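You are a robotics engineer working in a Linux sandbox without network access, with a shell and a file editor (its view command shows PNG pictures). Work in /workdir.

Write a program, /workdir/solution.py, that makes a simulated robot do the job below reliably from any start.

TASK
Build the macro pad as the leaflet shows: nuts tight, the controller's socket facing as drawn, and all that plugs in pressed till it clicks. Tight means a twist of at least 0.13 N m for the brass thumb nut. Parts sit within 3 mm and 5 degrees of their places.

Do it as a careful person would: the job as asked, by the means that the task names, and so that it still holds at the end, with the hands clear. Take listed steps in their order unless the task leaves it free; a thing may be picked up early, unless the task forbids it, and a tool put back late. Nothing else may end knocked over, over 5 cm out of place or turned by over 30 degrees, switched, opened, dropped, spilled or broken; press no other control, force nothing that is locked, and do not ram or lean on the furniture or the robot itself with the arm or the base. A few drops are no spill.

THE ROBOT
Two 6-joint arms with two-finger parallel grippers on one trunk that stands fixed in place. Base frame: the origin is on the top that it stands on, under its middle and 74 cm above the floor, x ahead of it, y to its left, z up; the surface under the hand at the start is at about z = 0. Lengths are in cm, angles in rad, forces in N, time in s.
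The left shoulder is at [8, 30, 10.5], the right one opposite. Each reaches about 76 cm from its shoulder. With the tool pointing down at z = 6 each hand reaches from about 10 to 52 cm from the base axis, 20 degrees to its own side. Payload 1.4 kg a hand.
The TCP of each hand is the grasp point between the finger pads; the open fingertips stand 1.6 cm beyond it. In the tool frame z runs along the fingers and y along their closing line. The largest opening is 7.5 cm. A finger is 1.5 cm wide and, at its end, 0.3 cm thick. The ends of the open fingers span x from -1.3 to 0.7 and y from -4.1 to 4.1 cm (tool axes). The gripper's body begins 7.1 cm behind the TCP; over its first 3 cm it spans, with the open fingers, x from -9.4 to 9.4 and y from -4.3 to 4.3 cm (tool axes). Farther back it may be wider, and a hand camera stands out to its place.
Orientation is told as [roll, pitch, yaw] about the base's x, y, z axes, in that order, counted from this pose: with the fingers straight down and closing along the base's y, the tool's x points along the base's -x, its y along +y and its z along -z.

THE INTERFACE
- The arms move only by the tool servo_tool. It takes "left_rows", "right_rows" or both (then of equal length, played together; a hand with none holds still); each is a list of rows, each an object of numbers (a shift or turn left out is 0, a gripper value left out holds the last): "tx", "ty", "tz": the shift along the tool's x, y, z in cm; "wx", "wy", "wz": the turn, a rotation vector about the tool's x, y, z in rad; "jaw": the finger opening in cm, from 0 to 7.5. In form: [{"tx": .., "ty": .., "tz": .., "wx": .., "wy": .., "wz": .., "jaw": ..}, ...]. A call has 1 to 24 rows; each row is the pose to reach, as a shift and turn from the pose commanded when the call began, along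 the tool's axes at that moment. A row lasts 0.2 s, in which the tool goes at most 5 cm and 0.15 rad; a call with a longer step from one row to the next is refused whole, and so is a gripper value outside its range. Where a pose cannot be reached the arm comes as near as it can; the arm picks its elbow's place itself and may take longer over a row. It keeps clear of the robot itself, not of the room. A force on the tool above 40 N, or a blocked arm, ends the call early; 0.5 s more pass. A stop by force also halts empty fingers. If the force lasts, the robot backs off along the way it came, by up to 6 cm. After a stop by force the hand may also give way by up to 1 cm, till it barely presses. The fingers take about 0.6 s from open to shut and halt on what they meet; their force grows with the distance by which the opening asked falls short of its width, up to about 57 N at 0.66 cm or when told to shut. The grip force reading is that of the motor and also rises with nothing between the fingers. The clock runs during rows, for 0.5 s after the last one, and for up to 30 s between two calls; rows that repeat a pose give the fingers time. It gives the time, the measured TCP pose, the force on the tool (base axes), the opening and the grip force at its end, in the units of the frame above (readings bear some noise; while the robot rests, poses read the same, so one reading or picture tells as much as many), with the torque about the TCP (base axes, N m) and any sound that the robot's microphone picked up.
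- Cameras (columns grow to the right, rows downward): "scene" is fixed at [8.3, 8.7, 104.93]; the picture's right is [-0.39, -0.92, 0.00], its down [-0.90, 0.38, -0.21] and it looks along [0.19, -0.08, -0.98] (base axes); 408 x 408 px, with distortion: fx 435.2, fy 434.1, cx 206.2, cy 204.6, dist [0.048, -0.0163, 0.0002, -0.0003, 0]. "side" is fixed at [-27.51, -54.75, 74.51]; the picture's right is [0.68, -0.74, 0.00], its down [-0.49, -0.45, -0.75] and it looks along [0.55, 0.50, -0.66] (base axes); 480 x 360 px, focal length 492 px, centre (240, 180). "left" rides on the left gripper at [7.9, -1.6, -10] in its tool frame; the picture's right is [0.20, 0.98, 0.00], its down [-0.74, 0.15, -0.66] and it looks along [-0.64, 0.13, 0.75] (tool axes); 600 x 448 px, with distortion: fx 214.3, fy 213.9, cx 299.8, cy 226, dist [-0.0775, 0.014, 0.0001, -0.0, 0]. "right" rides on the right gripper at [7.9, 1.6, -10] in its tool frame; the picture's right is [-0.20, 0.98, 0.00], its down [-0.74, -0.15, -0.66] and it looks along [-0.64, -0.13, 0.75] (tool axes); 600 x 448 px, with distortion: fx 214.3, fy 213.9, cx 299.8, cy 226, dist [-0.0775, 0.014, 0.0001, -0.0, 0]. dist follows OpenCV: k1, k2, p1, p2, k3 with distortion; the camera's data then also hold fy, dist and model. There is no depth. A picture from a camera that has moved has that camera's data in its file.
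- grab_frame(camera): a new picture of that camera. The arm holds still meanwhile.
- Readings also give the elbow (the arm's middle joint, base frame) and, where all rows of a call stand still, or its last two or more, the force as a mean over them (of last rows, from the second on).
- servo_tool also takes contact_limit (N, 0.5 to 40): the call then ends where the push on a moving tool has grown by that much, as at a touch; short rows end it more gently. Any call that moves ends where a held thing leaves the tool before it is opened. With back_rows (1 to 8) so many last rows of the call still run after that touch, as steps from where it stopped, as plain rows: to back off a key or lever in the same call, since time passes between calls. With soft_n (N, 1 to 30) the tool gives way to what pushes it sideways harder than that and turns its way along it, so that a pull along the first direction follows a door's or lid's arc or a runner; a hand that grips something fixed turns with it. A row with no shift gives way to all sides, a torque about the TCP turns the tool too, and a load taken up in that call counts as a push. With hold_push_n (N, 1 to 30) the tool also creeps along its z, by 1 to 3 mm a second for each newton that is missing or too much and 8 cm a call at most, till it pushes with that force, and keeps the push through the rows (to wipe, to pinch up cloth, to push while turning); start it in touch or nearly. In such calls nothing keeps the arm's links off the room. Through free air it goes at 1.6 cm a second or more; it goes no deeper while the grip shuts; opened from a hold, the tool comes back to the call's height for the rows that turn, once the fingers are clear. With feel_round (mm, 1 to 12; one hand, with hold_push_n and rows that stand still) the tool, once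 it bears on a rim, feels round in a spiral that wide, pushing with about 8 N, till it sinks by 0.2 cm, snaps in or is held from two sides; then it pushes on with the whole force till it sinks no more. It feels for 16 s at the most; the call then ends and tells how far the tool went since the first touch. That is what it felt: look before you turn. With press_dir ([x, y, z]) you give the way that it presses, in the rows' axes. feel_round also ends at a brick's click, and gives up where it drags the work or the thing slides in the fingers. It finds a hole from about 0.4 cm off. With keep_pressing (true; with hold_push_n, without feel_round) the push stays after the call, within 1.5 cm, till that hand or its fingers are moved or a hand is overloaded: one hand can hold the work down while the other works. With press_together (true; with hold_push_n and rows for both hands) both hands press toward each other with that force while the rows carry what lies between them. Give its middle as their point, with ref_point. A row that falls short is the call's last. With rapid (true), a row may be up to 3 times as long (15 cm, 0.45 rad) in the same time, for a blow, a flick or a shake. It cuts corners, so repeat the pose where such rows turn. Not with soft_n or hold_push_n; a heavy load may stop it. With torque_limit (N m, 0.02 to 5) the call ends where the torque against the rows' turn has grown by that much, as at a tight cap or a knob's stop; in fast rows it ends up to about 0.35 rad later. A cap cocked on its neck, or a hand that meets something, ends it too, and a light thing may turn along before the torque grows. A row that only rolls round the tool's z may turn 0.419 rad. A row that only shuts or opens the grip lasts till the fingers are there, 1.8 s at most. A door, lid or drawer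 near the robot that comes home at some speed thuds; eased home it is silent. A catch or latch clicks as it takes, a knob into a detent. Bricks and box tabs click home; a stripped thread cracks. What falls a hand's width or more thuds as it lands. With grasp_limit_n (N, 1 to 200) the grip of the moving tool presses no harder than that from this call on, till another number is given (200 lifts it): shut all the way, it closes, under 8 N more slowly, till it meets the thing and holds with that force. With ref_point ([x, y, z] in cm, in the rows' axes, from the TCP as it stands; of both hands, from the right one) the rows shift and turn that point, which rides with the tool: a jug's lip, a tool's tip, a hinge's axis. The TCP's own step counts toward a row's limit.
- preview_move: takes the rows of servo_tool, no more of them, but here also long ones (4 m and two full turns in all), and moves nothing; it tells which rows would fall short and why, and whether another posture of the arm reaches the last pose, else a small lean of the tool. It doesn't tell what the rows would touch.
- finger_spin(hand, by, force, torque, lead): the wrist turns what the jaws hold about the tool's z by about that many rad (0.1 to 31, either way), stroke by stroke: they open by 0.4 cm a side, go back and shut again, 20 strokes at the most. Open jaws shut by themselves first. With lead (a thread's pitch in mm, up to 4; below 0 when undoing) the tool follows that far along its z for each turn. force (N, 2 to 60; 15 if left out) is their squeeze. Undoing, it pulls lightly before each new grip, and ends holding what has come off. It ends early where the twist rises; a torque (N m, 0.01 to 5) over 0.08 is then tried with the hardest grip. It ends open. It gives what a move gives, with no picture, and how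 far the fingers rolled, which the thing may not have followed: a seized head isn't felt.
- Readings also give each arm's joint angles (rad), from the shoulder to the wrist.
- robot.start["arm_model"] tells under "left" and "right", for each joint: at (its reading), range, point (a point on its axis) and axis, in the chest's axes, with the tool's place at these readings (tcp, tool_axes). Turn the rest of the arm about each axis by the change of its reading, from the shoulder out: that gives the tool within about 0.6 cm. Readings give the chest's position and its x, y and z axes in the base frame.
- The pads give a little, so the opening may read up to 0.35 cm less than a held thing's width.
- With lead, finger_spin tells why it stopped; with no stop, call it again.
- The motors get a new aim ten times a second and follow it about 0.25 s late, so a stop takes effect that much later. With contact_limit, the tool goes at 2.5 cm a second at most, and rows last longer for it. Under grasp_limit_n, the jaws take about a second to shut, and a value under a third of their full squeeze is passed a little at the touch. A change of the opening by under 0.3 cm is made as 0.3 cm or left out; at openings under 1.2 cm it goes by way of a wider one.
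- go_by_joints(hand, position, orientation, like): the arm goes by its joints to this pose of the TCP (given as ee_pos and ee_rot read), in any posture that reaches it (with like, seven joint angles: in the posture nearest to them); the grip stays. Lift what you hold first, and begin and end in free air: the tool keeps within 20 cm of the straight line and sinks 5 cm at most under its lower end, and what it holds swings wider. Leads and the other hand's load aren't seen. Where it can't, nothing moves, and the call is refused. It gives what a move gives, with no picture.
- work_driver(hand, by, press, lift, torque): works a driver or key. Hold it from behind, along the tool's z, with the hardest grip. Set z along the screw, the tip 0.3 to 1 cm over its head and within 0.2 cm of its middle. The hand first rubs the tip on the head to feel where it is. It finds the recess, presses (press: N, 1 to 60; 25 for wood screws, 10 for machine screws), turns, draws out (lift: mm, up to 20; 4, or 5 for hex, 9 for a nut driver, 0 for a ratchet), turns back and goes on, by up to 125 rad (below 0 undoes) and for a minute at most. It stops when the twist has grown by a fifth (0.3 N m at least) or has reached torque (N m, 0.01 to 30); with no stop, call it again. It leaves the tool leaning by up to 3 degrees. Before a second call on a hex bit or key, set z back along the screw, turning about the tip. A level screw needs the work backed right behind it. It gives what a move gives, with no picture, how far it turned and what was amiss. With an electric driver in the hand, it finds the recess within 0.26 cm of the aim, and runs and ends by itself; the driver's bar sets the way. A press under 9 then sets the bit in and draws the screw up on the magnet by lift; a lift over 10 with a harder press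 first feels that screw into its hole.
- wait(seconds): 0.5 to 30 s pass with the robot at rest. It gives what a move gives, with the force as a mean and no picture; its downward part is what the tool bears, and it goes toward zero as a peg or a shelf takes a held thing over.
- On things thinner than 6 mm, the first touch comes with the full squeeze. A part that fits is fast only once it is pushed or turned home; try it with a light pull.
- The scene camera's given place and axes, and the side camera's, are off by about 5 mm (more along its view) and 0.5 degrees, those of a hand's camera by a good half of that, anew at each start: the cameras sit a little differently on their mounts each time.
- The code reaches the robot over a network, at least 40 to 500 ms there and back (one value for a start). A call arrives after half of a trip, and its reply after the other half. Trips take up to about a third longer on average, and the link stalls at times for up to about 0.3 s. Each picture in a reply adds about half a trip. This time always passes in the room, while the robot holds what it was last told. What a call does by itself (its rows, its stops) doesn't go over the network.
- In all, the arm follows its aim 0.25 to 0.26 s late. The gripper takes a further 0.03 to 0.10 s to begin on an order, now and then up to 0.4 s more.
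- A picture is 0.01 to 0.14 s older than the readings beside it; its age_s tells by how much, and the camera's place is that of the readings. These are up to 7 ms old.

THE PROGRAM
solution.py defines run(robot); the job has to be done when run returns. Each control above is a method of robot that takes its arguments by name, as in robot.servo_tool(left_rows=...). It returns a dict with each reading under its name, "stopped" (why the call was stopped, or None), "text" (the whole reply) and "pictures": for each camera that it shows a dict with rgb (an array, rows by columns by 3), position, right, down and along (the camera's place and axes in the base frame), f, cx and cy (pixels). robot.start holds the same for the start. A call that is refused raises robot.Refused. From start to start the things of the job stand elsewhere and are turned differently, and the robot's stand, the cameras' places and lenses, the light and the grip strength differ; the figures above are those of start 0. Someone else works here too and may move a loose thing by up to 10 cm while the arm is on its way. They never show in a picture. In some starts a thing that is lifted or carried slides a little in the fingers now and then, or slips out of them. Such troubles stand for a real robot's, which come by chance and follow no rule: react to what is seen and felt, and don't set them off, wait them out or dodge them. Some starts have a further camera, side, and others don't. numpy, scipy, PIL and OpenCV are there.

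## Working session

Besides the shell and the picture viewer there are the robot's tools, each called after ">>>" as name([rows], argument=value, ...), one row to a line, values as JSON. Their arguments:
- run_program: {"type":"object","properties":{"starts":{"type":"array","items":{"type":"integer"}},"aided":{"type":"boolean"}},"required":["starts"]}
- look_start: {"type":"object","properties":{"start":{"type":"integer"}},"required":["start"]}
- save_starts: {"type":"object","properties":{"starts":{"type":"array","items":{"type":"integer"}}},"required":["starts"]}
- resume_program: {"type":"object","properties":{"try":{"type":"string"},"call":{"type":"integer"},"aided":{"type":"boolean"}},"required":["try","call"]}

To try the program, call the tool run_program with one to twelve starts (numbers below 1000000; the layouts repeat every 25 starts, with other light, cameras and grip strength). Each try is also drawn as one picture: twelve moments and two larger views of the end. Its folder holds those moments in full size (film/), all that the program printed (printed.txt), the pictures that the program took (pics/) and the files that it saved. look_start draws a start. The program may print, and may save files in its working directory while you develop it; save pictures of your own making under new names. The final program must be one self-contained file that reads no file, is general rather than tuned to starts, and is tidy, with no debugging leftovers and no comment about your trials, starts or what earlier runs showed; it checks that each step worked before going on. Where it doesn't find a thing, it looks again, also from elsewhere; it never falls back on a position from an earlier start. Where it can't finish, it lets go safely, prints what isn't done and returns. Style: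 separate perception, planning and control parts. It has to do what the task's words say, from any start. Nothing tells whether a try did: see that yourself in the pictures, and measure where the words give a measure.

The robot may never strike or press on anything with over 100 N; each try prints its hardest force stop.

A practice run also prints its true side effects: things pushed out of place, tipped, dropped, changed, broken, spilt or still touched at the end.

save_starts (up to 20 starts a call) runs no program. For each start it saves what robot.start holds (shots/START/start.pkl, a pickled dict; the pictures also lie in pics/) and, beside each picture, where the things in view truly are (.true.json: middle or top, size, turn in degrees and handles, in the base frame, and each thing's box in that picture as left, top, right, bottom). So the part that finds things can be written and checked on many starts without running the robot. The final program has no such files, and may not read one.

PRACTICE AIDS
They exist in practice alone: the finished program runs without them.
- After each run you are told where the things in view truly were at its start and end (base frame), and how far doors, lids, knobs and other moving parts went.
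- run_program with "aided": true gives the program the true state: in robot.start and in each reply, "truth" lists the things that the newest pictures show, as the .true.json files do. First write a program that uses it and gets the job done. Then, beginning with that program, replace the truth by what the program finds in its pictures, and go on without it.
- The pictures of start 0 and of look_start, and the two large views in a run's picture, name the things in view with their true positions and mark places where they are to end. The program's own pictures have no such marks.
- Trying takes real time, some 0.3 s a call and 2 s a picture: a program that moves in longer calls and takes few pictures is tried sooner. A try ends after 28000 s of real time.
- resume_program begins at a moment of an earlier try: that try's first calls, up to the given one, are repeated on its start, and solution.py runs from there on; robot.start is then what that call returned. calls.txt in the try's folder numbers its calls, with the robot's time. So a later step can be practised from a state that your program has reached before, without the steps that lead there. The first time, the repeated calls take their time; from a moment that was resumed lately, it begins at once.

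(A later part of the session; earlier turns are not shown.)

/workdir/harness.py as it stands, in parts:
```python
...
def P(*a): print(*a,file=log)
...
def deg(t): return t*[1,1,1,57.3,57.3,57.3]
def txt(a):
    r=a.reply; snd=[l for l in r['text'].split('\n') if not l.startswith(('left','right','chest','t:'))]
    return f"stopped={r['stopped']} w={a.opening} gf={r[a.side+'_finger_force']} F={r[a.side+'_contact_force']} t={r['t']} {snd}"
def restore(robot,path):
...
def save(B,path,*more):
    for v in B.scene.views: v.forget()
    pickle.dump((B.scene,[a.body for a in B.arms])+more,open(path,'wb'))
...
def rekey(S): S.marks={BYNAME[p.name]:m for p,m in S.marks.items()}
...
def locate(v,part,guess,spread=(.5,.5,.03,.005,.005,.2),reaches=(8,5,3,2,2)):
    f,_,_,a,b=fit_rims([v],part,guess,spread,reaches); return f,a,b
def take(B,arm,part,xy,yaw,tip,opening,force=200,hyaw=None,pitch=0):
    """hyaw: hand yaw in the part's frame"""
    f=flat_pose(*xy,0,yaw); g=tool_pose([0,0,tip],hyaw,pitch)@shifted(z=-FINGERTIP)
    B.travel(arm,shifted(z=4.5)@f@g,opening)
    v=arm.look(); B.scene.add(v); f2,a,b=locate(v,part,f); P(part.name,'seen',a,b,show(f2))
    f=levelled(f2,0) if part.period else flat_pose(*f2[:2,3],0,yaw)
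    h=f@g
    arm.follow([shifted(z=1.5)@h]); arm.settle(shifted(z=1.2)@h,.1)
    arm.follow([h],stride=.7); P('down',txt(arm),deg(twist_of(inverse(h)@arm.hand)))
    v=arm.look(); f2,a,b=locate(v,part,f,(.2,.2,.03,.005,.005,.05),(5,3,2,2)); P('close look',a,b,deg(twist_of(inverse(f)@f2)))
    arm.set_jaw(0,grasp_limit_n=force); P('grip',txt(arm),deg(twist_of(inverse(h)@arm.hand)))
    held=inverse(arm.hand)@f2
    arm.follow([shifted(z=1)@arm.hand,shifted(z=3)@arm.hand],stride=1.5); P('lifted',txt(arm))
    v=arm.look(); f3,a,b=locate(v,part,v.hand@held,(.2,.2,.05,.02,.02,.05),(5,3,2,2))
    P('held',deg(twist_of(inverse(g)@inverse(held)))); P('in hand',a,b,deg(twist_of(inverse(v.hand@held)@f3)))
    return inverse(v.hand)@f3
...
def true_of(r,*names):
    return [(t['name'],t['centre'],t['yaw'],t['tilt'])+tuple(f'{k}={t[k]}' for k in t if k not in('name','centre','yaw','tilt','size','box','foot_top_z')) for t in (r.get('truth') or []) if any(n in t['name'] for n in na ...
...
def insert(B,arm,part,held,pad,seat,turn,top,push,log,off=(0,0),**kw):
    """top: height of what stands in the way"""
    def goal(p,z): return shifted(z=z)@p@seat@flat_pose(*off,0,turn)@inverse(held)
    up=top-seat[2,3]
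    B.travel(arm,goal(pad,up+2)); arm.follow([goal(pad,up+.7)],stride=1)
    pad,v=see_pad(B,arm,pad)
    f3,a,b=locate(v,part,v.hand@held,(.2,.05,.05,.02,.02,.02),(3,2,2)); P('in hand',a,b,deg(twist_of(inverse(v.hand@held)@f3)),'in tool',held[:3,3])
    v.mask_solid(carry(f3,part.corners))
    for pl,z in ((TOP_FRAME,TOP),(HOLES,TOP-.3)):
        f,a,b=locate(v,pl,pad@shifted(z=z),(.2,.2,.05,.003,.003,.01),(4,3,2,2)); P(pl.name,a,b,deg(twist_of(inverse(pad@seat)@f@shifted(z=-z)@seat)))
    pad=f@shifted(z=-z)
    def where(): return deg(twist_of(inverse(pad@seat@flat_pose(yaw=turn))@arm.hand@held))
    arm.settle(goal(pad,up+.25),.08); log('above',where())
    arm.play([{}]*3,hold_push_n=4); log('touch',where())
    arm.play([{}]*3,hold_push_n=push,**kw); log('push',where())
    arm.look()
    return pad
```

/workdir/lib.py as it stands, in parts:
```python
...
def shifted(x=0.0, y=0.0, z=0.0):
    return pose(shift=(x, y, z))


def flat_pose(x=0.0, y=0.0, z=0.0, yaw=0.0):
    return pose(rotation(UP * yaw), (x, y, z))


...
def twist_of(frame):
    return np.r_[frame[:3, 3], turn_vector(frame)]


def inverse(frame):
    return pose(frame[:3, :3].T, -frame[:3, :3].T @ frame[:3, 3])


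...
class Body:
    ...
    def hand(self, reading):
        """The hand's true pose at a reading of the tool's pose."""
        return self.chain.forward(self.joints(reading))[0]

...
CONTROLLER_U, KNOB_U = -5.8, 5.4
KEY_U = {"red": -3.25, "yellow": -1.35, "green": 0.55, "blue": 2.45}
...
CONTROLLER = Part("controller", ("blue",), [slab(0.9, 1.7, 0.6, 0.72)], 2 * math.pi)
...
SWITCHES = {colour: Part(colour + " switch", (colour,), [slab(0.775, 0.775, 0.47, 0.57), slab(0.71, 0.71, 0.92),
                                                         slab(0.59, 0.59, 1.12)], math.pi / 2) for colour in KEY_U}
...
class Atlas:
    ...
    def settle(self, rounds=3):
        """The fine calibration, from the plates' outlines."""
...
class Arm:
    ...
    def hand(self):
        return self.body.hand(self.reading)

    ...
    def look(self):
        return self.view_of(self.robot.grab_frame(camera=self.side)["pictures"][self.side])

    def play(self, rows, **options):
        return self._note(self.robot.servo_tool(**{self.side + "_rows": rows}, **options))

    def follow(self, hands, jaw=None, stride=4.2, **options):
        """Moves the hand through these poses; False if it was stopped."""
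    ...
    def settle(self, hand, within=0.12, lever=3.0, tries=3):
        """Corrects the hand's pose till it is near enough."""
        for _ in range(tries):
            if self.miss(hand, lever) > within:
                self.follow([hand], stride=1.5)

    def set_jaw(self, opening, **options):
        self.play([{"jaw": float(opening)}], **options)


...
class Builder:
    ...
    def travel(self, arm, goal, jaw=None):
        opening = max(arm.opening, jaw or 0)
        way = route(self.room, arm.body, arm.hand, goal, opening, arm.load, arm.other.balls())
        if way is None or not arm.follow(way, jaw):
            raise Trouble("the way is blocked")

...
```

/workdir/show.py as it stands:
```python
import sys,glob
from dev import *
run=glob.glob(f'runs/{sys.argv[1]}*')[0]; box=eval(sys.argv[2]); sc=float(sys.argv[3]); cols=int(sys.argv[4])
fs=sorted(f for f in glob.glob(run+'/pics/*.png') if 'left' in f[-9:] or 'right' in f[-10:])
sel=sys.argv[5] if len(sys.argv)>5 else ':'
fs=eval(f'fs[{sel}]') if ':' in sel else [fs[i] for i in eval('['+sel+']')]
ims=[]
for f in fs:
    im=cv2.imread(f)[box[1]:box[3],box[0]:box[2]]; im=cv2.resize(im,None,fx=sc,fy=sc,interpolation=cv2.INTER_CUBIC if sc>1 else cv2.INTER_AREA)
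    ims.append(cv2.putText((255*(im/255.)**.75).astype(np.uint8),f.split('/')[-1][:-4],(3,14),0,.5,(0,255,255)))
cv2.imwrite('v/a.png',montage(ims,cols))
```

View /workdir/v/a.png

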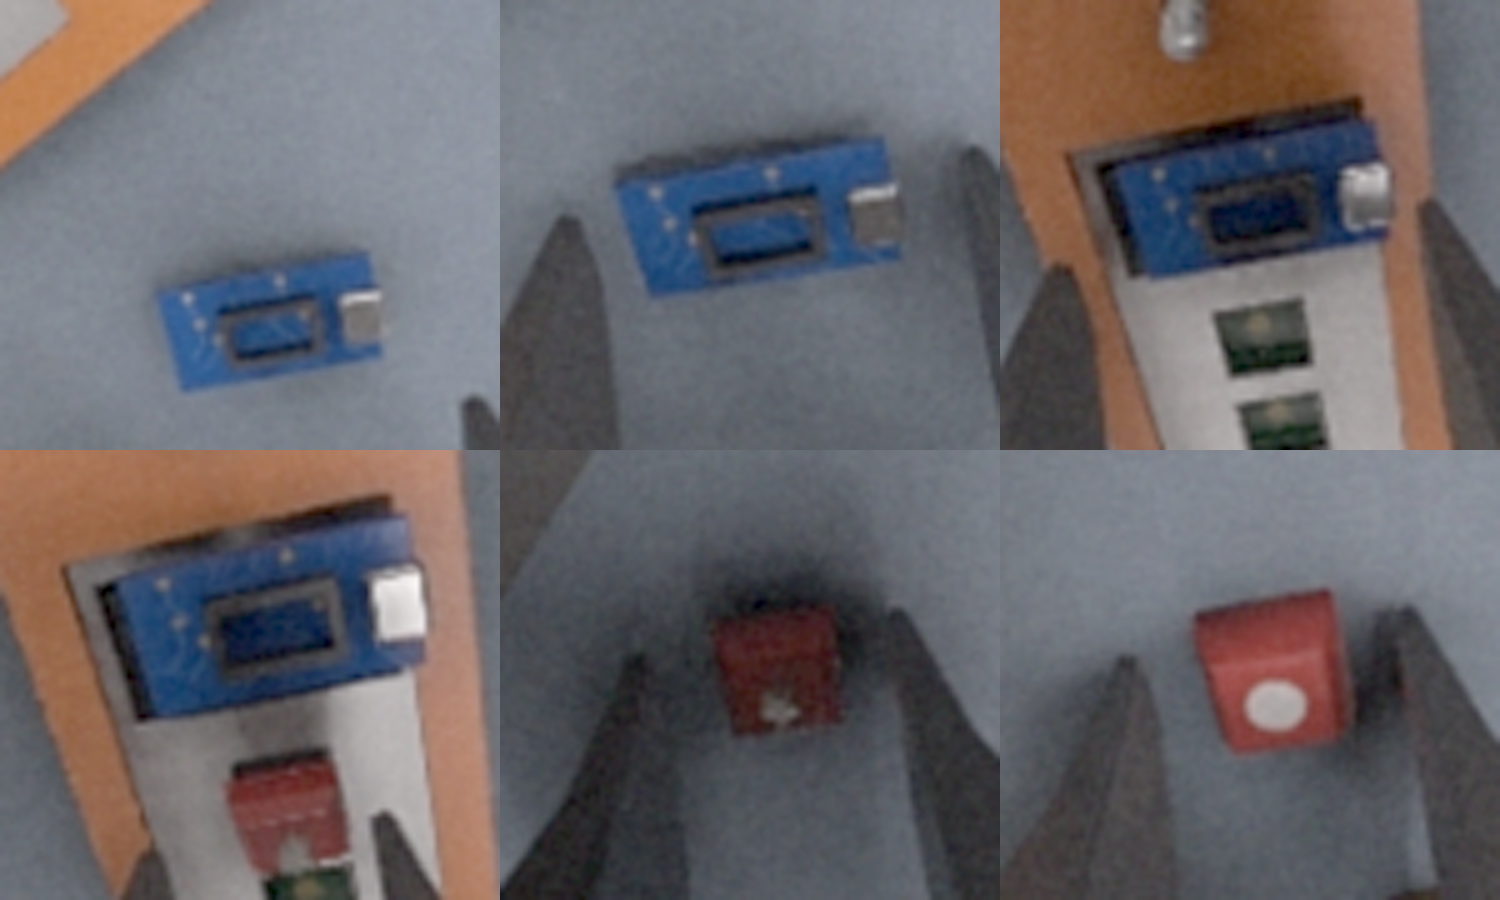

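```bash
cd /workdir; python - <<'E'
import re
s=open('harness.py').read()
s=s.replace("""    arm.follow([h],stride=.7); P('down',txt(arm),deg(twist_of(inverse(h)@arm.hand)))
""","""    arm.follow([h],stride=.7); arm.settle(h,.09,tries=2); P('down',txt(arm),deg(twist_of(inverse(h)@arm.hand)))
""")
s=s.replace("""    arm.play([{}]*3,hold_push_n=4); log('touch',where())
    arm.play([{}]*3,hold_push_n=push,**kw); log('push',where())
""","""    arm.play([{}]*3,hold_push_n=push,**kw); log('push',where())
""")
s=s.replace("P('lifted',txt(arm))","P('lifted',txt(arm),true_of(arm.reply,part.name.split()[0]))")
open('harness.py','w').write(s)
E
cat > solution.py <<'E'
import sys; sys.path.insert(0,'/workdir')
from harness import *
def run(robot):
    B,pad,held=restore(robot,'/workdir/runs/017_start12/s.pkl'); rekey(B.scene); arm=B.right; B.room.leaflets=[(45.5,-50,-6)]
    t0=time.time(); name=''
    def log(s,w=None): P(s,w,txt(arm),[t[1:4] for t in true_of(arm.reply,name)],round(time.time()-t0))
    def leave(opening):
        arm.set_jaw(opening); log('open'); arm.follow([shifted(z=3)@arm.hand]); arm.look(); robot.wait(seconds=.5); log('up')
    name='controller'
    held=take(B,arm,CONTROLLER,(31.1,-14.9),np.radians(-28),.8,2.0,hyaw=math.pi/2)
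    pad=insert(B,arm,CONTROLLER,held,pad,shifted(CONTROLLER_U,0,1.25),0,2.1,25,log,feel_round=3); P(arm.reply['text']); leave(1.6)
    save(B,'s1.pkl',pad,held)
    name='red key switch'
    held=take(B,arm,SWITCHES['red'],(6.6,-16.7),np.radians(45),.55,3,hyaw=0,force=30)
    pad=insert(B,arm,SWITCHES['red'],held,pad,shifted(KEY_U['red'],0,1.25),0,2.1,25,log,feel_round=3); leave(2.4)
    save(B,'s.pkl',pad,held)
E
```

```text
(no output)
```

>>> resume_program(try="017_start12", call=217, aided=true)

```text
start 12: the program crashed; ended at 341 s after 12 calls; force stops 0; side effects: pad controller is still touched; picture: runs/020_start12/film.png
truly, at the start (base frame, cm): macro pad base middle [23.3, -21.1, 1.6], turned -94.0 degrees; cork sheet middle [37.9, -17.9, 1.3], turned -94.0 degrees; green circuit board middle [20.6, -40.8, 1.1], turned -15.0 degrees; white spacer middle [39.6, -41.5, 1.3], turned -90.0 degrees; macro pad switch plate middle [25.9, 5.5, 1.4], turned -93.0 degrees; orange top frame middle [39.0, 4.8, 1.4], turned -94.0 degrees; brass thumb nut middle [33.3, -52.8, 0.7], turned -49.0 degrees; brass thumb nut middle [53.6, 3.1, 0.7], turned -166.0 degrees; blue controller board middle [31.1, -14.9, 0.6], turned -28.0 degrees; small display middle [10.3, 2.8, 0.5], turned -77.0 degrees; red key switch middle [6.6, -16.7, 0.8], turned 135.0 degrees; green key switch middle [46.6, -0.2, 0.8], turned -54.0 degrees; blue key switch middle [29.2, -50.3, 0.8], turned 29.0 degrees; red keycap middle [31.2, -23.3, 0.6], turned 169.0 degrees; yellow keycap middle [49.8, 4.0, 0.6], turned -80.0 degrees; green keycap middle [12.0, -7.8, 0.6], turned 2.0 degrees
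truly, at the end (base frame, cm): macro pad base middle [23.2, -21.0, 1.6], turned -94.0 degrees; cork sheet middle [23.2, -21.0, 1.0], turned -94.0 degrees; green circuit board middle [23.3, -20.9, 2.1], turned 86.0 degrees; white spacer middle [23.2, -21.0, 1.4], turned -94.0 degrees; macro pad switch plate middle [23.2, -21.0, 1.6], turned 86.0 degrees; orange top frame middle [23.2, -21.0, 1.9], turned -94.0 degrees; brass thumb nut middle [23.8, -12.2, 2.7], turned -89.0 degrees; brass thumb nut middle [53.6, 3.1, 0.7], turned -166.0 degrees; blue controller board middle [31.0, -15.1, 3.2], turned -28.0 degrees; small display middle [10.3, 2.8, 0.5], turned -77.0 degrees; red key switch middle [6.6, -16.7, 0.8], turned 135.0 degrees; green key switch middle [46.6, -0.2, 0.8], turned -54.0 degrees; blue key switch middle [29.2, -50.3, 0.8], turned 29.0 degrees; red keycap middle [31.2, -23.3, 0.6], turned 169.0 degrees; yellow keycap middle [49.8, 4.0, 0.6], turned -80.0 degrees; green keycap middle [12.0, -7.8, 0.6], turned 2.0 degrees
Traceback (most recent call last):
  File "solution.py", line 11, in run
    pad=insert(B,arm,CONTROLLER,held,pad,shifted(CONTROLLER_U,0,1.25),0,2.1,25,log,feel_round=3); P(arm.reply['text']); leave(1.6)
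  File "/workdir/harness.py", line 60, in insert
    B.travel(arm,goal(pad,up+2)); arm.follow([goal(pad,up+.7)],stride=1)
    ~~~~~~~~^^^^^^^^^^^^^^^^^^^^
  File "/workdir/lib.py", line 1315, in travel
    raise Trouble("the way is blocked")
lib.Trouble: the way is blocked
```

```bash
cd /workdir; cat runs/020*/log.txt | cut -c1-700
```

```text
controller seen 37 40 [ 31.21 -14.92  -0.  ] yaw -28.4 lean [-0.   -0.05]
down stopped=None w=2.04 gf=0.2 F=[0.6, 0.4, -0.6] t=338.6 [] [ 0.05  0.02  0.   -0.08  0.12  0.08]
close look 19 23 [-0.02  0.04 -0.   -0.01  0.01  0.17]
grip stopped=None w=1.66 gf=56.1 F=[-0.6, -0.1, 0.4] t=339.8 [] [ 0.01  0.02  0.03 -0.08  0.12  0.02]
lifted stopped=None w=1.66 gf=55.8 F=[0.4, 0.9, -0.4] t=341.0 [] [('blue controller board', [31.0, -15.1, 3.2], -28.0, 1)]
held [ 0.06  0.01  0.03 -0.07  0.11  0.19]
in hand 16 20 [-0.01 -0.07  0.02  0.44 -0.03 -0.16]
```

```bash
cd /workdir; grep -h touch runs/01[0-7]*/log.txt | cut -c1-300 | head; python - <<'E'
s=open('harness.py').read()
s=s.replace("force=200,hyaw=None,pitch=0)","force=200,hyaw=None,pitch=0,touch=False)")
s=s.replace("""    v=arm.look(); f2,a,b=locate(v,part,f,(.2,.2,.03,.005,.005,.05),(5,3,2,2)); P('close""","""    if touch: arm.play([{}]*3,hold_push_n=2); P('touch',txt(arm),deg(twist_of(inverse(h)@arm.hand)))
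    v=arm.look(); f2,a,b=locate(v,part,f,(.2,.2,.03,.005,.005,.05),(5,3,2,2)); P('close""")
open('harness.py','w').write(s)
s=open('solution.py').read()
s=s.replace(".8,2.0,hyaw=math.pi/2)",".95,1.45,hyaw=-math.pi/2,touch=True)")
open('solution.py','w').write(s)
E
```

```text
touch stopped=None w=6.75 gf=0.2 F=[-0.5, -0.2, 3.8] t=98.6 [-0.01 -0.03 -0.02 -0.   -0.    0.  ] [0.81 0.84 0.89 0.92 0.15 0.13 0.23 0.2 ]
touch stopped=None w=6.85 gf=0.0 F=[0.2, 0.3, 2.5] t=93.3 [ 0.09  0.04  0.01  0.   -0.    0.  ] [ 0.01  0.01  0.01  0.01 -0.   -0.    0.    0.  ]
```

>>> resume_program(try="017_start12", call=217, aided=true)

```text
start 12: the program crashed; ended at 332 s after 1 calls; force stops 0; side effects: none; picture: runs/021_start12/film.png
truly, at the start (base frame, cm): macro pad base middle [23.3, -21.1, 1.6], turned -94.0 degrees; cork sheet middle [37.9, -17.9, 1.3], turned -94.0 degrees; green circuit board middle [20.6, -40.8, 1.1], turned -15.0 degrees; white spacer middle [39.6, -41.5, 1.3], turned -90.0 degrees; macro pad switch plate middle [25.9, 5.5, 1.4], turned -93.0 degrees; orange top frame middle [39.0, 4.8, 1.4], turned -94.0 degrees; brass thumb nut middle [33.3, -52.8, 0.7], turned -49.0 degrees; brass thumb nut middle [53.6, 3.1, 0.7], turned -166.0 degrees; blue controller board middle [31.1, -14.9, 0.6], turned -28.0 degrees; small display middle [10.3, 2.8, 0.5], turned -77.0 degrees; red key switch middle [6.6, -16.7, 0.8], turned 135.0 degrees; green key switch middle [46.6, -0.2, 0.8], turned -54.0 degrees; blue key switch middle [29.2, -50.3, 0.8], turned 29.0 degrees; red keycap middle [31.2, -23.3, 0.6], turned 169.0 degrees; yellow keycap middle [49.8, 4.0, 0.6], turned -80.0 degrees; green keycap middle [12.0, -7.8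, 0.6], turned 2.0 degrees
truly, at the end (base frame, cm): macro pad base middle [23.2, -21.0, 1.6], turned -94.0 degrees; cork sheet middle [23.2, -21.0, 1.0], turned -94.0 degrees; green circuit board middle [23.3, -20.9, 2.1], turned 86.0 degrees; white spacer middle [23.2, -21.0, 1.4], turned -94.0 degrees; macro pad switch plate middle [23.2, -21.0, 1.6], turned 86.0 degrees; orange top frame middle [23.2, -21.0, 1.9], turned -94.0 degrees; brass thumb nut middle [23.8, -12.2, 2.7], turned -89.0 degrees; brass thumb nut middle [53.6, 3.1, 0.7], turned -166.0 degrees; blue controller board middle [31.1, -14.9, 0.6], turned -28.0 degrees; small display middle [10.3, 2.8, 0.5], turned -77.0 degrees; red key switch middle [6.6, -16.7, 0.8], turned 135.0 degrees; green key switch middle [46.6, -0.2, 0.8], turned -54.0 degrees; blue key switch middle [29.2, -50.3, 0.8], turned 29.0 degrees; red keycap middle [31.2, -23.3, 0.6], turned 169.0 degrees; yellow keycap middle [49.8, 4.0, 0.6], turned -80.0 degrees; green keycap middle [12.0, -7.8, 0.6], turned 2.0 degrees
Traceback (most recent call last):
  File "solution.py", line 10, in run
    held=take(B,arm,CONTROLLER,(31.1,-14.9),np.radians(-28),.95,1.45,hyaw=-math.pi/2,touch=True)
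  File "/workdir/harness.py", line 32, in take
    B.travel(arm,shifted(z=4.5)@f@g,opening)
    ~~~~~~~~^^^^^^^^^^^^^^^^^^^^^^^^^^^^^^^^
  File "/workdir/lib.py", line 1315, in travel
    raise Trouble("the way is blocked")
lib.Trouble: the way is blocked
```

```bash
cd /workdir; cat runs/021*/log.txt | cut -c1-700
```

```text
(no output)
```

```bash
cd /workdir; cat >> harness.py <<'E'
def put(B,arm,held,f,opening):
    g=f@inverse(held); B.travel(arm,shifted(z=1.5)@g); arm.follow([shifted(z=.3)@g],stride=.7); arm.play([{}]*3,hold_push_n=2)
    P('put',txt(arm),deg(twist_of(inverse(g)@arm.hand))); arm.set_jaw(opening); arm.follow([shifted(z=3)@arm.hand])
E
python - <<'E'
s=open('solution.py').read()
s=s.replace("    held=take(B,arm,CONTROLLER,(31.1,-14.9),np.radians(-28),.95","""    held=take(B,arm,CONTROLLER,(31.1,-14.9),np.radians(-28),.95,1.45,hyaw=math.pi/2,touch=True)
    put(B,arm,held,flat_pose(31.1,-14.9,0,np.radians(40)),1.5); save(B,'s0.pkl',pad,held)
    held=take(B,arm,CONTROLLER,(31.1,-14.9),np.radians(40),.95""")
open('solution.py','w').write(s)
E
```

```text
(no output)
```

>>> resume_program(try="017_start12", call=217, aided=true)

```text
start 12: the program crashed; ended at 357 s after 21 calls; force stops 1, the hardest at 42 N; side effects: none; picture: runs/022_start12/film.png
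truly, at the start (base frame, cm): macro pad base middle [23.3, -21.1, 1.6], turned -94.0 degrees; cork sheet middle [37.9, -17.9, 1.3], turned -94.0 degrees; green circuit board middle [20.6, -40.8, 1.1], turned -15.0 degrees; white spacer middle [39.6, -41.5, 1.3], turned -90.0 degrees; macro pad switch plate middle [25.9, 5.5, 1.4], turned -93.0 degrees; orange top frame middle [39.0, 4.8, 1.4], turned -94.0 degrees; brass thumb nut middle [33.3, -52.8, 0.7], turned -49.0 degrees; brass thumb nut middle [53.6, 3.1, 0.7], turned -166.0 degrees; blue controller board middle [31.1, -14.9, 0.6], turned -28.0 degrees; small display middle [10.3, 2.8, 0.5], turned -77.0 degrees; red key switch middle [6.6, -16.7, 0.8], turned 135.0 degrees; green key switch middle [46.6, -0.2, 0.8], turned -54.0 degrees; blue key switch middle [29.2, -50.3, 0.8], turned 29.0 degrees; red keycap middle [31.2, -23.3, 0.6], turned 169.0 degrees; yellow keycap middle [49.8, 4.0, 0.6], turned -80.0 degrees; green keycap middle [12.0, -7.8, 0.6], turned 2.0 degrees
truly, at the end (base frame, cm): macro pad base middle [27.6, -21.7, 2.1], turned -123.0 degrees; cork sheet middle [27.6, -21.6, 1.5], turned -123.0 degrees; green circuit board middle [27.7, -21.7, 2.6], turned 57.0 degrees; white spacer middle [27.6, -21.6, 1.8], turned -122.0 degrees; macro pad switch plate middle [27.6, -21.6, 2.1], turned 57.0 degrees; orange top frame middle [27.6, -21.7, 2.4], turned -123.0 degrees; brass thumb nut middle [32.3, -14.3, 3.6], turned -93.0 degrees; brass thumb nut middle [53.6, 3.1, 0.7], turned -166.0 degrees; blue controller board middle [31.2, -15.1, 0.6], turned -29.0 degrees; small display middle [10.3, 2.8, 0.5], turned -77.0 degrees; red key switch middle [6.6, -16.7, 0.8], turned 135.0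 degrees; yellow key switch middle [22.6, -49.5, 0.8], turned -178.0 degrees; green key switch middle [46.6, -0.2, 0.8], turned -54.0 degrees; blue key switch middle [29.2, -50.3, 0.8], turned 29.0 degrees; red keycap middle [31.2, -23.3, 0.6], turned 169.0 degrees; yellow keycap middle [49.8, 4.0, 0.6], turned -80.0 degrees
Traceback (most recent call last):
  File "solution.py", line 12, in run
    held=take(B,arm,CONTROLLER,(31.1,-14.9),np.radians(40),.95,1.45,hyaw=-math.pi/2,touch=True)
  File "/workdir/harness.py", line 32, in take
    B.travel(arm,shifted(z=4.5)@f@g,opening)
    ~~~~~~~~^^^^^^^^^^^^^^^^^^^^^^^^^^^^^^^^
  File "/workdir/lib.py", line 1315, in travel
    raise Trouble("the way is blocked")
lib.Trouble: the way is blocked
```

```bash
cd /workdir; cat runs/022*/log.txt | cut -c1-700
```

```text
controller seen 0 40 [ 31.1 -14.9   0. ] yaw -28.0 lean [0. 0.]
down stopped=None w=1.7 gf=23.7 F=[-0.5, 1.2, 16.2] t=341.4 ['stops so far: 1, the hardest at 42 N'] [-0.58 -0.08 -1.91  0.65 -2.12  0.28]
touch stopped=None w=1.7 gf=23.4 F=[-1.5, -0.5, 6.2] t=342.6 ['stops so far: 1, the hardest at 42 N'] [-0.57 -0.04 -2.01  0.54 -1.84  0.28]
close look 0 36 [0. 0. 0. 0. 0. 0.]
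grip stopped=None w=1.66 gf=55.6 F=[0.1, 1.1, 7.9] t=343.6 ['stops so far: 1, the hardest at 42 N'] [-0.6  -0.05 -2.01  0.49 -1.55  0.28]
lifted stopped=None w=1.66 gf=56.0 F=[-1.7, -0.8, -3.4] t=345.0 ['stops so far: 1, the hardest at 42 N'] [('blue controller board', [31.2, -15.1, 0.6], -28.0, 0)]
held [-0.6  -0.05 -2.01  0.49 -1.55  0.28]
in hand 0 36 [0. 0. 0. 0. 0. 0.]
put stopped=None w=1.66 gf=56.1 F=[-0.1, 1.2, -0.7] t=350.3 ['stops so far: 1, the hardest at 42 N'] [ 0.   -0.45 -0.51  1.03 -0.08 -0.95]
```

```bash
cd /workdir; tail -22 runs/022*/calls.txt; python show.py 022 0,0,600,448 .8 3
```

```text
217 330.9 s servo_tool
218 332.1 s wait
219 333.9 s servo_tool
220 334.1 s grab_frame
221 335.0 s servo_tool
222 336.0 s servo_tool
223 337.3 s servo_tool
224 338.1 s servo_tool
225 339.3 s servo_tool
226 340.4 s servo_tool
227 341.4 s servo_tool
228 342.6 s servo_tool
229 342.7 s grab_frame
230 343.6 s servo_tool
231 345.0 s servo_tool
232 345.1 s grab_frame
233 348.0 s servo_tool
234 349.1 s servo_tool
235 350.3 s servo_tool
236 351.1 s servo_tool
237 351.9 s servo_tool
238 357.2 s servo_tool
```

View /workdir/v/a.png

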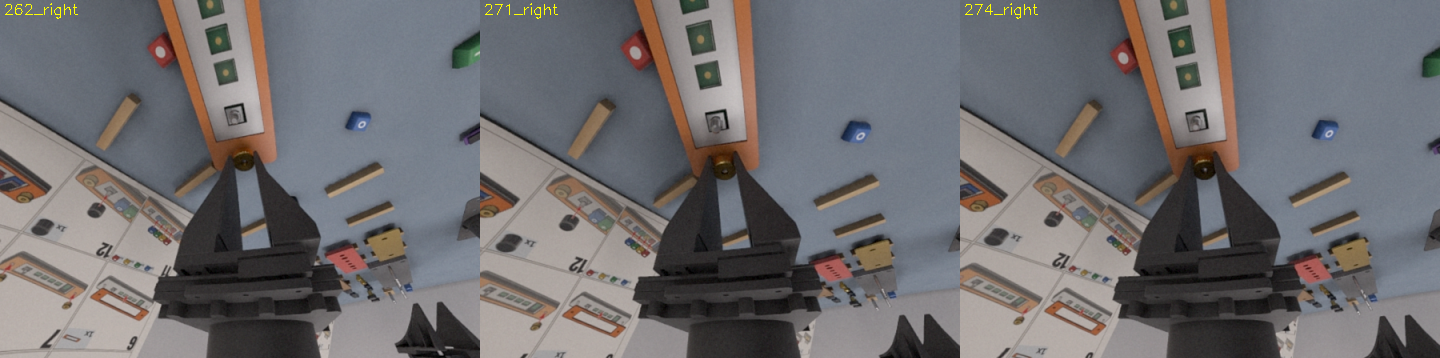

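View /workdir/runs/022_start12/film.png

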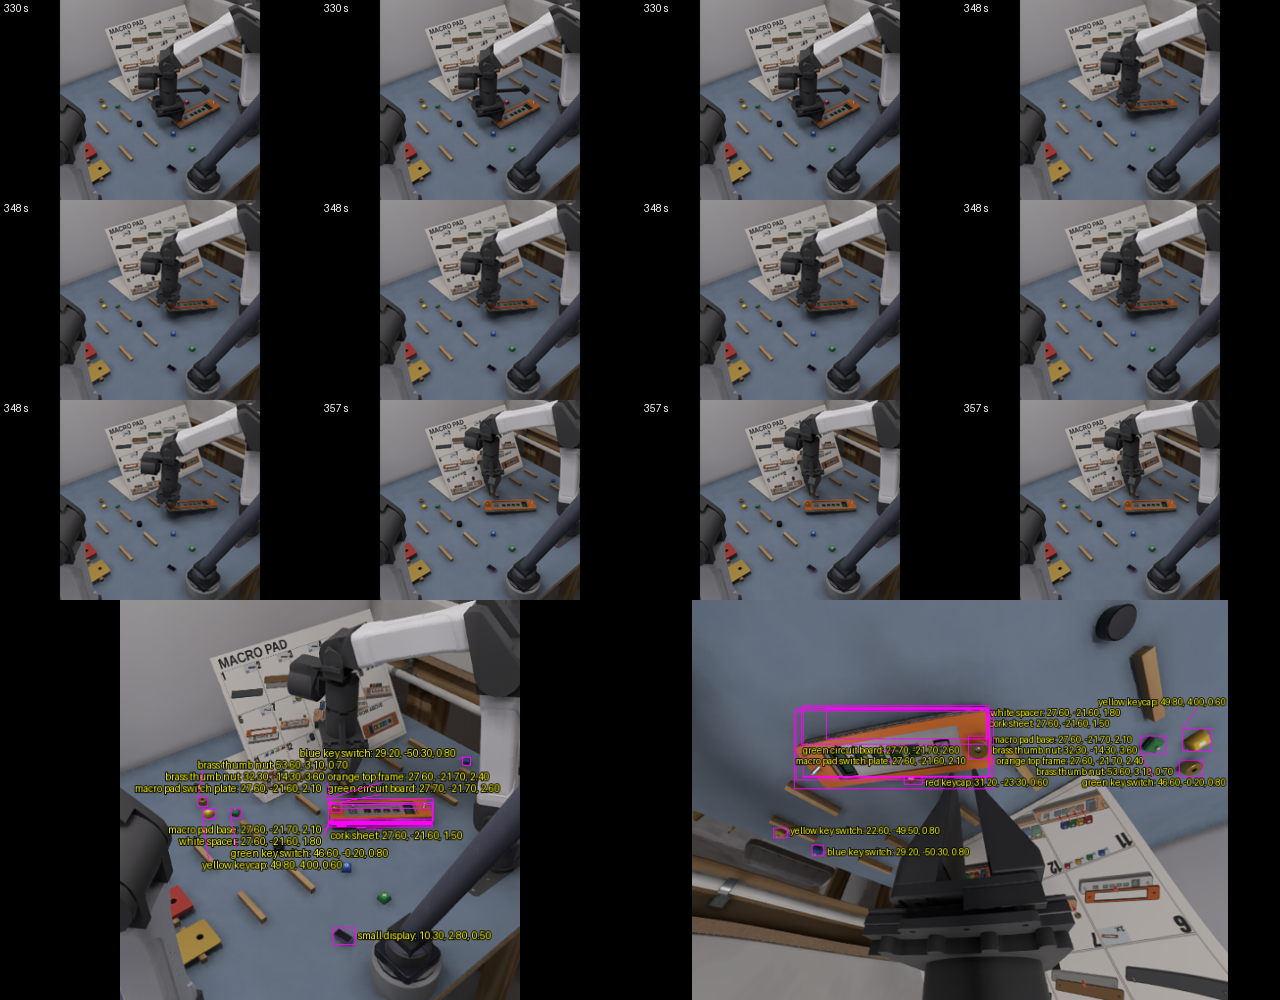

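```bash
cd /workdir; python - <<'E'
s=open('solution.py').read()
s=s.replace("    name='controller'\n","    name='controller'; arm.follow([shifted(z=4)@arm.hand])\n")
open('solution.py','w').write(s)
E
```

```text
(no output)
```

>>> resume_program(try="017_start12", call=217, aided=true)

```text
start 12: the program ran to its end; ended at 429 s after 64 calls; force stops 0; side effects: none; picture: runs/023_start12/film.png
truly, at the start (base frame, cm): macro pad base middle [23.3, -21.1, 1.6], turned -94.0 degrees; cork sheet middle [37.9, -17.9, 1.3], turned -94.0 degrees; green circuit board middle [20.6, -40.8, 1.1], turned -15.0 degrees; white spacer middle [39.6, -41.5, 1.3], turned -90.0 degrees; macro pad switch plate middle [25.9, 5.5, 1.4], turned -93.0 degrees; orange top frame middle [39.0, 4.8, 1.4], turned -94.0 degrees; brass thumb nut middle [33.3, -52.8, 0.7], turned -49.0 degrees; brass thumb nut middle [53.6, 3.1, 0.7], turned -166.0 degrees; blue controller board middle [31.1, -14.9, 0.6], turned -28.0 degrees; small display middle [10.3, 2.8, 0.5], turned -77.0 degrees; red key switch middle [6.6, -16.7, 0.8], turned 135.0 degrees; green key switch middle [46.6, -0.2, 0.8], turned -54.0 degrees; blue key switch middle [29.2, -50.3, 0.8], turned 29.0 degrees; red keycap middle [31.2, -23.3, 0.6], turned 169.0 degrees; yellow keycap middle [49.8, 4.0, 0.6], turned -80.0 degrees; green keycap middle [12.0, -7.8, 0.6], turned 2.0 degrees
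truly, at the end (base frame, cm): macro pad base middle [23.2, -21.0, 1.6], turned -94.0 degrees; cork sheet middle [23.2, -21.0, 1.0], turned -94.0 degrees; green circuit board middle [23.3, -20.9, 2.1], turned 86.0 degrees; white spacer middle [23.2, -21.0, 1.4], turned -94.0 degrees; macro pad switch plate middle [23.2, -21.0, 1.6], turned 86.0 degrees; orange top frame middle [23.2, -21.0, 1.9], turned -94.0 degrees; brass thumb nut middle [23.8, -12.2, 2.7], turned -89.0 degrees; brass thumb nut middle [53.6, 3.1, 0.7], turned -166.0 degrees; blue controller board middle [22.6, -26.7, 2.1], turned 86.0 degrees; small display middle [10.3, 2.8, 0.5], turned -77.0 degrees; red key switch middle [23.0, -24.2, 2.2], turned 176.0 degrees; yellow key switch middle [22.6, -49.5, 0.8], turned -178.0 degrees; green key switch middle [46.6, -0.2, 0.8], turned -54.0 degrees; blue key switch middle [29.2, -50.3, 0.8], turned 29.0 degrees; red keycap middle [31.2, -23.3, 0.6], turned 169.0 degrees; yellow keycap middle [49.8, 4.0, 0.6], turned -80.0 degrees
```

```bash
cd /workdir; cat runs/023*/log.txt | cut -c1-700
```

```text
controller seen 37 40 [ 31.22 -14.93  -0.01] yaw -28.2 lean [-0.01 -0.07]
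down stopped=None w=1.44 gf=0.0 F=[0.4, 0.2, 0.3] t=337.4 [] [ 0.04  0.02  0.02  0.04  0.07 -0.08]
touch stopped=None w=1.44 gf=0.2 F=[-1.4, -0.7, 4.6] t=338.8 [] [-0.01  0.01  0.13  0.04  0.07 -0.08]
close look 16 19 [ 0.07  0.03 -0.   -0.01  0.01 -1.21]
grip stopped=None w=0.89 gf=56.0 F=[0.6, -0.3, 4.3] t=340.0 [] [-0.01 -0.02  0.11  0.09 -0.16 -0.08]
lifted stopped=None w=0.89 gf=56.1 F=[-0.4, -0.3, -1.3] t=341.2 [] [('blue controller board', [31.0, -15.0, 2.7], -28.0, 1)]
held [ 0.02  0.05  0.11  0.1  -0.17 -1.3 ]
in hand 17 18 [-0.06 -0.04 -0.01  0.1  -0.3   1.29]
put stopped=None w=0.89 gf=56.4 F=[-0.1, -0.1, 3.7] t=346.9 [] [ 0.01  0.12 -0.03 -0.22  0.09 -0.48]
controller seen 36 40 [ 31.21 -15.17  -0.  ] yaw 39.8 lean [-0.    0.01]
down stopped=None w=1.48 gf=0.0 F=[-0.7, -0.7, 1.1] t=359.0 [] [-0.06 -0.02  0.02 -0.   -0.04  0.17]
touch stopped=None w=1.48 gf=0.3 F=[0.0, 0.7, 2.8] t=360.2 [] [-0.05 -0.03  0.1  -0.01 -0.04  0.17]
close look 15 19 [-0.05 -0.05 -0.    0.03 -0.01 -0.63]
grip stopped=None w=0.89 gf=55.7 F=[-0.1, -0.3, 2.9] t=361.4 [] [-0.03 -0.01  0.1  -0.23 -0.04 -0.12]
lifted stopped=None w=0.89 gf=56.2 F=[1.0, 0.3, -0.4] t=362.6 [] [('blue controller board', [31.0, -15.1, 2.9], 40.0, 0)]
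held [ 0.02  0.04  0.09 -0.23 -0.07 -0.75]
in hand 13 17 [ 0.05  0.03 -0.   -0.4   0.13  0.74]
pad seen 205 216 [ 0.01 -0.02 -0.   -0.18 -0.3   0.3 ]
pad [ 23.4  -21.01   2.03] yaw 85.8 lean [ 0.04 -0.13]
in hand 13 17 [ 0.02 -0.    0.02  0.5   0.12  0.37] in tool [0.01 0.01 2.42]
top frame 202 212 [ 0.04 -0.04 -0.01 -0.13 -0.07  0.16]
holes 85 96 [ 0.03  0.04  0.01 -0.02 -0.09  0.05]
above [ 0.04  0.06  1.03  0.24 -0.32 -0.17] stopped=None w=0.89 gf=56.0 F=[0.0, 1.0, -0.3] t=368.8 [] [([22.6, -26.7, 2.9], 86.0, 1)] 74
push [ 0.04  0.02  0.36  0.85 -0.83 -0.63] stopped=None w=0.89 gf=56.4 F=[-0.5, 0.8, 9.5] t=386.4 ['the right tool went since the first touch: [0.03, -0.01, -0.03]'] [([22.6, -26.7, 2.3], 85.0, 2)] 144
t: 386.4
left_ee_pos: [21.71, 45.82, 11.16]
left_ee_rot: [0.005, 0.0, 0.778]
left_contact_force: [-0.1, -0.1, -0.2]
left_mean force: [0.07, 0.02, 0.04]
left_torque: [0.0, -0.02, 0.0]
left_width: 7.51
left_finger_force: 0.0
left_joint angles: [-0.784, -0.017, 0.0, 1.895, 1.264, 1.576, -0.007]
left_elbow: [7.1, 31.1, 36.89]
right_ee_pos: [22.86, -26.91, 4.14]
right_ee_rot: [0.002, 0.049, -0.059]
right_contact_force: [-0.5, 0.8, 9.5]
right_mean force: [0.59, -0.36, 8.65]
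right_torque: [-0.05, 0.1, -0.02]
right_width: 0.89
right_finger_force: 56.4
right_joint angles: [0.124, -0.115, 0.0, 2.281, 1.023, 1.56, 0.183]
right_elbow: [5.01, -30.11, 36.69]
right joints allow a turn about the tool's z of: [1.92, -2.443]
the right tool went since the first touch: [0.03, -0.01, -0.03]
chest position: [-0.01, -0.01, 10.52]
chest axes: [[1.0, 0.0, 0.0001], [0.0, 1.0, -0.0001], [-0.0001, 0.0001, 1.0]]
open None stopped=None w=1.55 gf=0.0 F=[0.2, -0.4, -0.4] t=388.4 [] [([22.4, -26.7, 2.1], 86.0, 13)] 150
up None stopped=None w=1.55 gf=0.0 F=[-0.2, -1.2, -0.2] t=389.2 [] [([22.4, -26.7, 2.1], 86.0, 13)] 154
red switch seen 35 40 [  6.71 -16.61  -0.  ] yaw 45.5 lean [-0.01  0.  ]
down stopped=None w=2.96 gf=0.1 F=[0.1, 0.3, -0.7] t=397.6 [] [-0.08 -0.02  0.03  0.07 -0.34 -0.18]
close look 20 40 [-0.05 -0.06 -0.01  0.    0.01 -0.19]
grip stopped=None w=1.44 gf=28.6 F=[0.6, -0.6, 0.5] t=399.4 [] [ 0.05 -0.07  0.1   0.25 -0.11 -0.06]
lifted stopped=None w=1.44 gf=27.9 F=[0.4, 0.2, -1.5] t=400.6 [] [('red key switch', [6.7, -16.8, 3.8], 136.0, 2), ('red keycap', [31.2, -23.3, 0.6], 169.0, 0)]
held [ 0.01 -0.    0.1   0.25 -0.12 -0.25]
in hand 9 15 [ 0.01 -0.    0.   -0.    0.    0.03]
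pad seen 89 116 [ 0.09  0.08 -0.04 -0.87 -0.13  0.25]
pad [ 23.39 -20.98   2.02] yaw 85.9 lean [ 0.05 -0.23]
in hand 8 14 [ 0.07  0.   -0.    0.28  0.11 -0.42] in tool [-0.01  0.01  2.01]
top frame 89 115 [ 0.08  0.06 -0.04 -0.02 -0.11  0.22]
holes 35 54 [ 0.09  0.12 -0.02 -0.    0.02  0.07]
above [-0.03  0.02  0.98  0.12  0.15  0.16] stopped=None w=1.44 gf=28.4 F=[0.1, -0.1, -1.2] t=407.8 [] [([22.9, -24.2, 3.1], 176.0, 2)] 190
push [-0.04 -0.07  0.05 -0.11  0.25 -0.07] stopped=None w=1.44 gf=27.7 F=[-3.2, -0.6, 11.2] t=425.4 ['the right tool went since the first touch: [-0.07, -0.14, -0.35]'] [([23.0, -24.2, 2.2], 176.0, 1)] 315
open None stopped=None w=2.44 gf=0.1 F=[-0.3, 0.1, 1.2] t=426.8 [] [([23.0, -24.2, 2.2], 176.0, 0)] 325
up None stopped=None w=2.44 gf=0.2 F=[-0.2, -0.2, -0.9] t=427.6 [] [([23.0, -24.2, 2.2], 176.0, 0)] 332
```

```bash
cd /workdir; awk '$1>=218' runs/023_start12/calls.txt | tr '\n' ';' | sed 's/servo_tool/s/g; s/grab_frame/G/g'; python - <<'E'
s=open('harness.py').read()
s=s.replace("""    arm.play([{}]*3,hold_push_n=push,**kw); log('push',where())
    arm.look()
    return pad
""","""    return pad,where
def hops(arm,where,name,n,sd,down,seed=0,centre=(0,0),sink=.5):
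    rng=np.random.default_rng(seed); depth=where()[2]-down+sink
    arm.play([{'tz':depth/2},{'tz':depth},{'tz':depth}])
    for i in range(n):
        w=where(); P('hop',w,arm.reply[arm.side+'_contact_force'],[t[1:4] for t in true_of(arm.reply,name)],[l for l in arm.reply['text'].split('\\n') if not l.startswith(('left','right','chest','t:'))])
        want=np.array(centre)+rng.normal(0,sd,2)-w[:2]
        d=arm.hand[:3,:3].T@where.frame[:3,:3]@np.r_[want,0]
        row=lambda z:{'tx':float(d[0]),'ty':float(d[1]),'tz':z}
        arm.play([{'tz':-sink-.6},row(-sink-.6),row(-sink-.5),row(-sink),row(-sink/2),row(0),row(0)])
    arm.play([{'tz':-sink-.6}]*2)
""")
s=s.replace("    arm.settle(goal(pad,up+.25),.08)","    where.frame=pad\n    arm.settle(goal(pad,up+.25),.08)")
open('harness.py','w').write(s)
E
cat > solution.py <<'E'
import sys; sys.path.insert(0,'/workdir')
from harness import *
def run(robot):
    B,pad,held=restore(robot,'/workdir/runs/023_start12/s0.pkl'); rekey(B.scene); arm=B.right; B.room.leaflets=[(45.5,-50,-6)]
    t0=time.time(); name=''
    def log(s,w=None): P(s,w,txt(arm),[t[1:4] for t in true_of(arm.reply,name)],round(time.time()-t0))
    name='controller'; arm.follow([shifted(z=1)@arm.hand])
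    held=take(B,arm,CONTROLLER,(31.2,-15.15),np.radians(40),.95,1.45,hyaw=-math.pi/2,touch=True)
    pad,where=insert(B,arm,CONTROLLER,held,pad,shifted(CONTROLLER_U,0,1.25),0,2.1,25,log)
    save(B,'s.pkl',pad,held)
    hops(arm,where,name,40,.1,.45,centre=(0,-.15)); log('end')
E
```

```text
218 332.1 s wait;219 332.9 s s;220 334.6 s s;221 334.7 s G;222 335.6 s s;223 336.4 s s;224 337.4 s s;225 338.8 s s;226 338.9 s G;227 340.0 s s;228 341.2 s s;229 341.3 s G;230 344.4 s s;231 345.7 s s;232 346.9 s s;233 347.9 s s;234 348.7 s s;235 354.2 s s;236 355.2 s s;237 355.4 s G;238 356.3 s s;239 357.1 s s;240 358.1 s s;241 359.0 s s;242 360.2 s s;243 360.3 s G;244 361.4 s s;245 362.6 s s;246 362.7 s G;247 365.1 s s;248 366.1 s s;249 366.2 s G;250 367.1 s s;251 368.0 s s;252 368.8 s s;253 386.4 s s;254 386.5 s G;255 388.4 s s;256 389.2 s s;257 389.3 s G;258 390.5 s wait;259 393.0 s s;260 393.1 s G;261 394.1 s s;262 394.9 s s;263 395.7 s s;264 396.8 s s;265 397.6 s s;266 397.7 s G;267 399.4 s s;268 400.6 s s;269 400.7 s G;270 404.0 s s;271 405.0 s s;272 405.1 s G;273 406.1 s s;274 406.9 s s;275 407.8 s s;276 425.4 s s;277 425.5 s G;278 426.8 s s;279 427.6 s s;280 427.7 s G;281 428.9 s wait;
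```

>>> resume_program(try="023_start12", call=234, aided=true)

```text
start 12: the program ran to its end; ended at 455 s after 63 calls; force stops 0; side effects: pad controller is still touched; picture: runs/024_start12/film.png
truly, at the start (base frame, cm): macro pad base middle [23.3, -21.1, 1.6], turned -94.0 degrees; cork sheet middle [37.9, -17.9, 1.3], turned -94.0 degrees; green circuit board middle [20.6, -40.8, 1.1], turned -15.0 degrees; white spacer middle [39.6, -41.5, 1.3], turned -90.0 degrees; macro pad switch plate middle [25.9, 5.5, 1.4], turned -93.0 degrees; orange top frame middle [39.0, 4.8, 1.4], turned -94.0 degrees; brass thumb nut middle [33.3, -52.8, 0.7], turned -49.0 degrees; brass thumb nut middle [53.6, 3.1, 0.7], turned -166.0 degrees; blue controller board middle [31.1, -14.9, 0.6], turned -28.0 degrees; small display middle [10.3, 2.8, 0.5], turned -77.0 degrees; red key switch middle [6.6, -16.7, 0.8], turned 135.0 degrees; green key switch middle [46.6, -0.2, 0.8], turned -54.0 degrees; blue key switch middle [29.2, -50.3, 0.8], turned 29.0 degrees; red keycap middle [31.2, -23.3, 0.6], turned 169.0 degrees; yellow keycap middle [49.8, 4.0, 0.6], turned -80.0 degrees; green keycap middle [12.0, -7.8, 0.6], turned 2.0 degrees
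truly, at the end (base frame, cm): macro pad base middle [23.2, -21.0, 1.6], turned -94.0 degrees; cork sheet middle [23.2, -21.0, 1.0], turned -94.0 degrees; green circuit board middle [23.3, -20.9, 2.1], turned 86.0 degrees; white spacer middle [23.2, -21.0, 1.4], turned -94.0 degrees; macro pad switch plate middle [23.2, -21.0, 1.6], turned 86.0 degrees; orange top frame middle [23.2, -21.0, 1.9], turned -94.0 degrees; brass thumb nut middle [23.8, -12.2, 2.7], turned -89.0 degrees; brass thumb nut middle [53.6, 3.1, 0.7], turned -166.0 degrees; blue controller board middle [22.7, -26.7, 2.5], turned 86.0 degrees; small display middle [10.3, 2.8, 0.5], turned -77.0 degrees; red key switch middle [6.6, -16.7, 0.8], turned 135.0 degrees; yellow key switch middle [22.6, -49.5, 0.8], turned -178.0 degrees; green key switch middle [46.6, -0.2, 0.8], turned -54.0 degrees; blue key switch middle [29.2, -50.3, 0.8], turned 29.0 degrees; red keycap middle [31.2, -23.3, 0.6], turned 169.0 degrees; yellow keycap middle [49.8, 4.0, 0.6], turned -80.0 degrees
```

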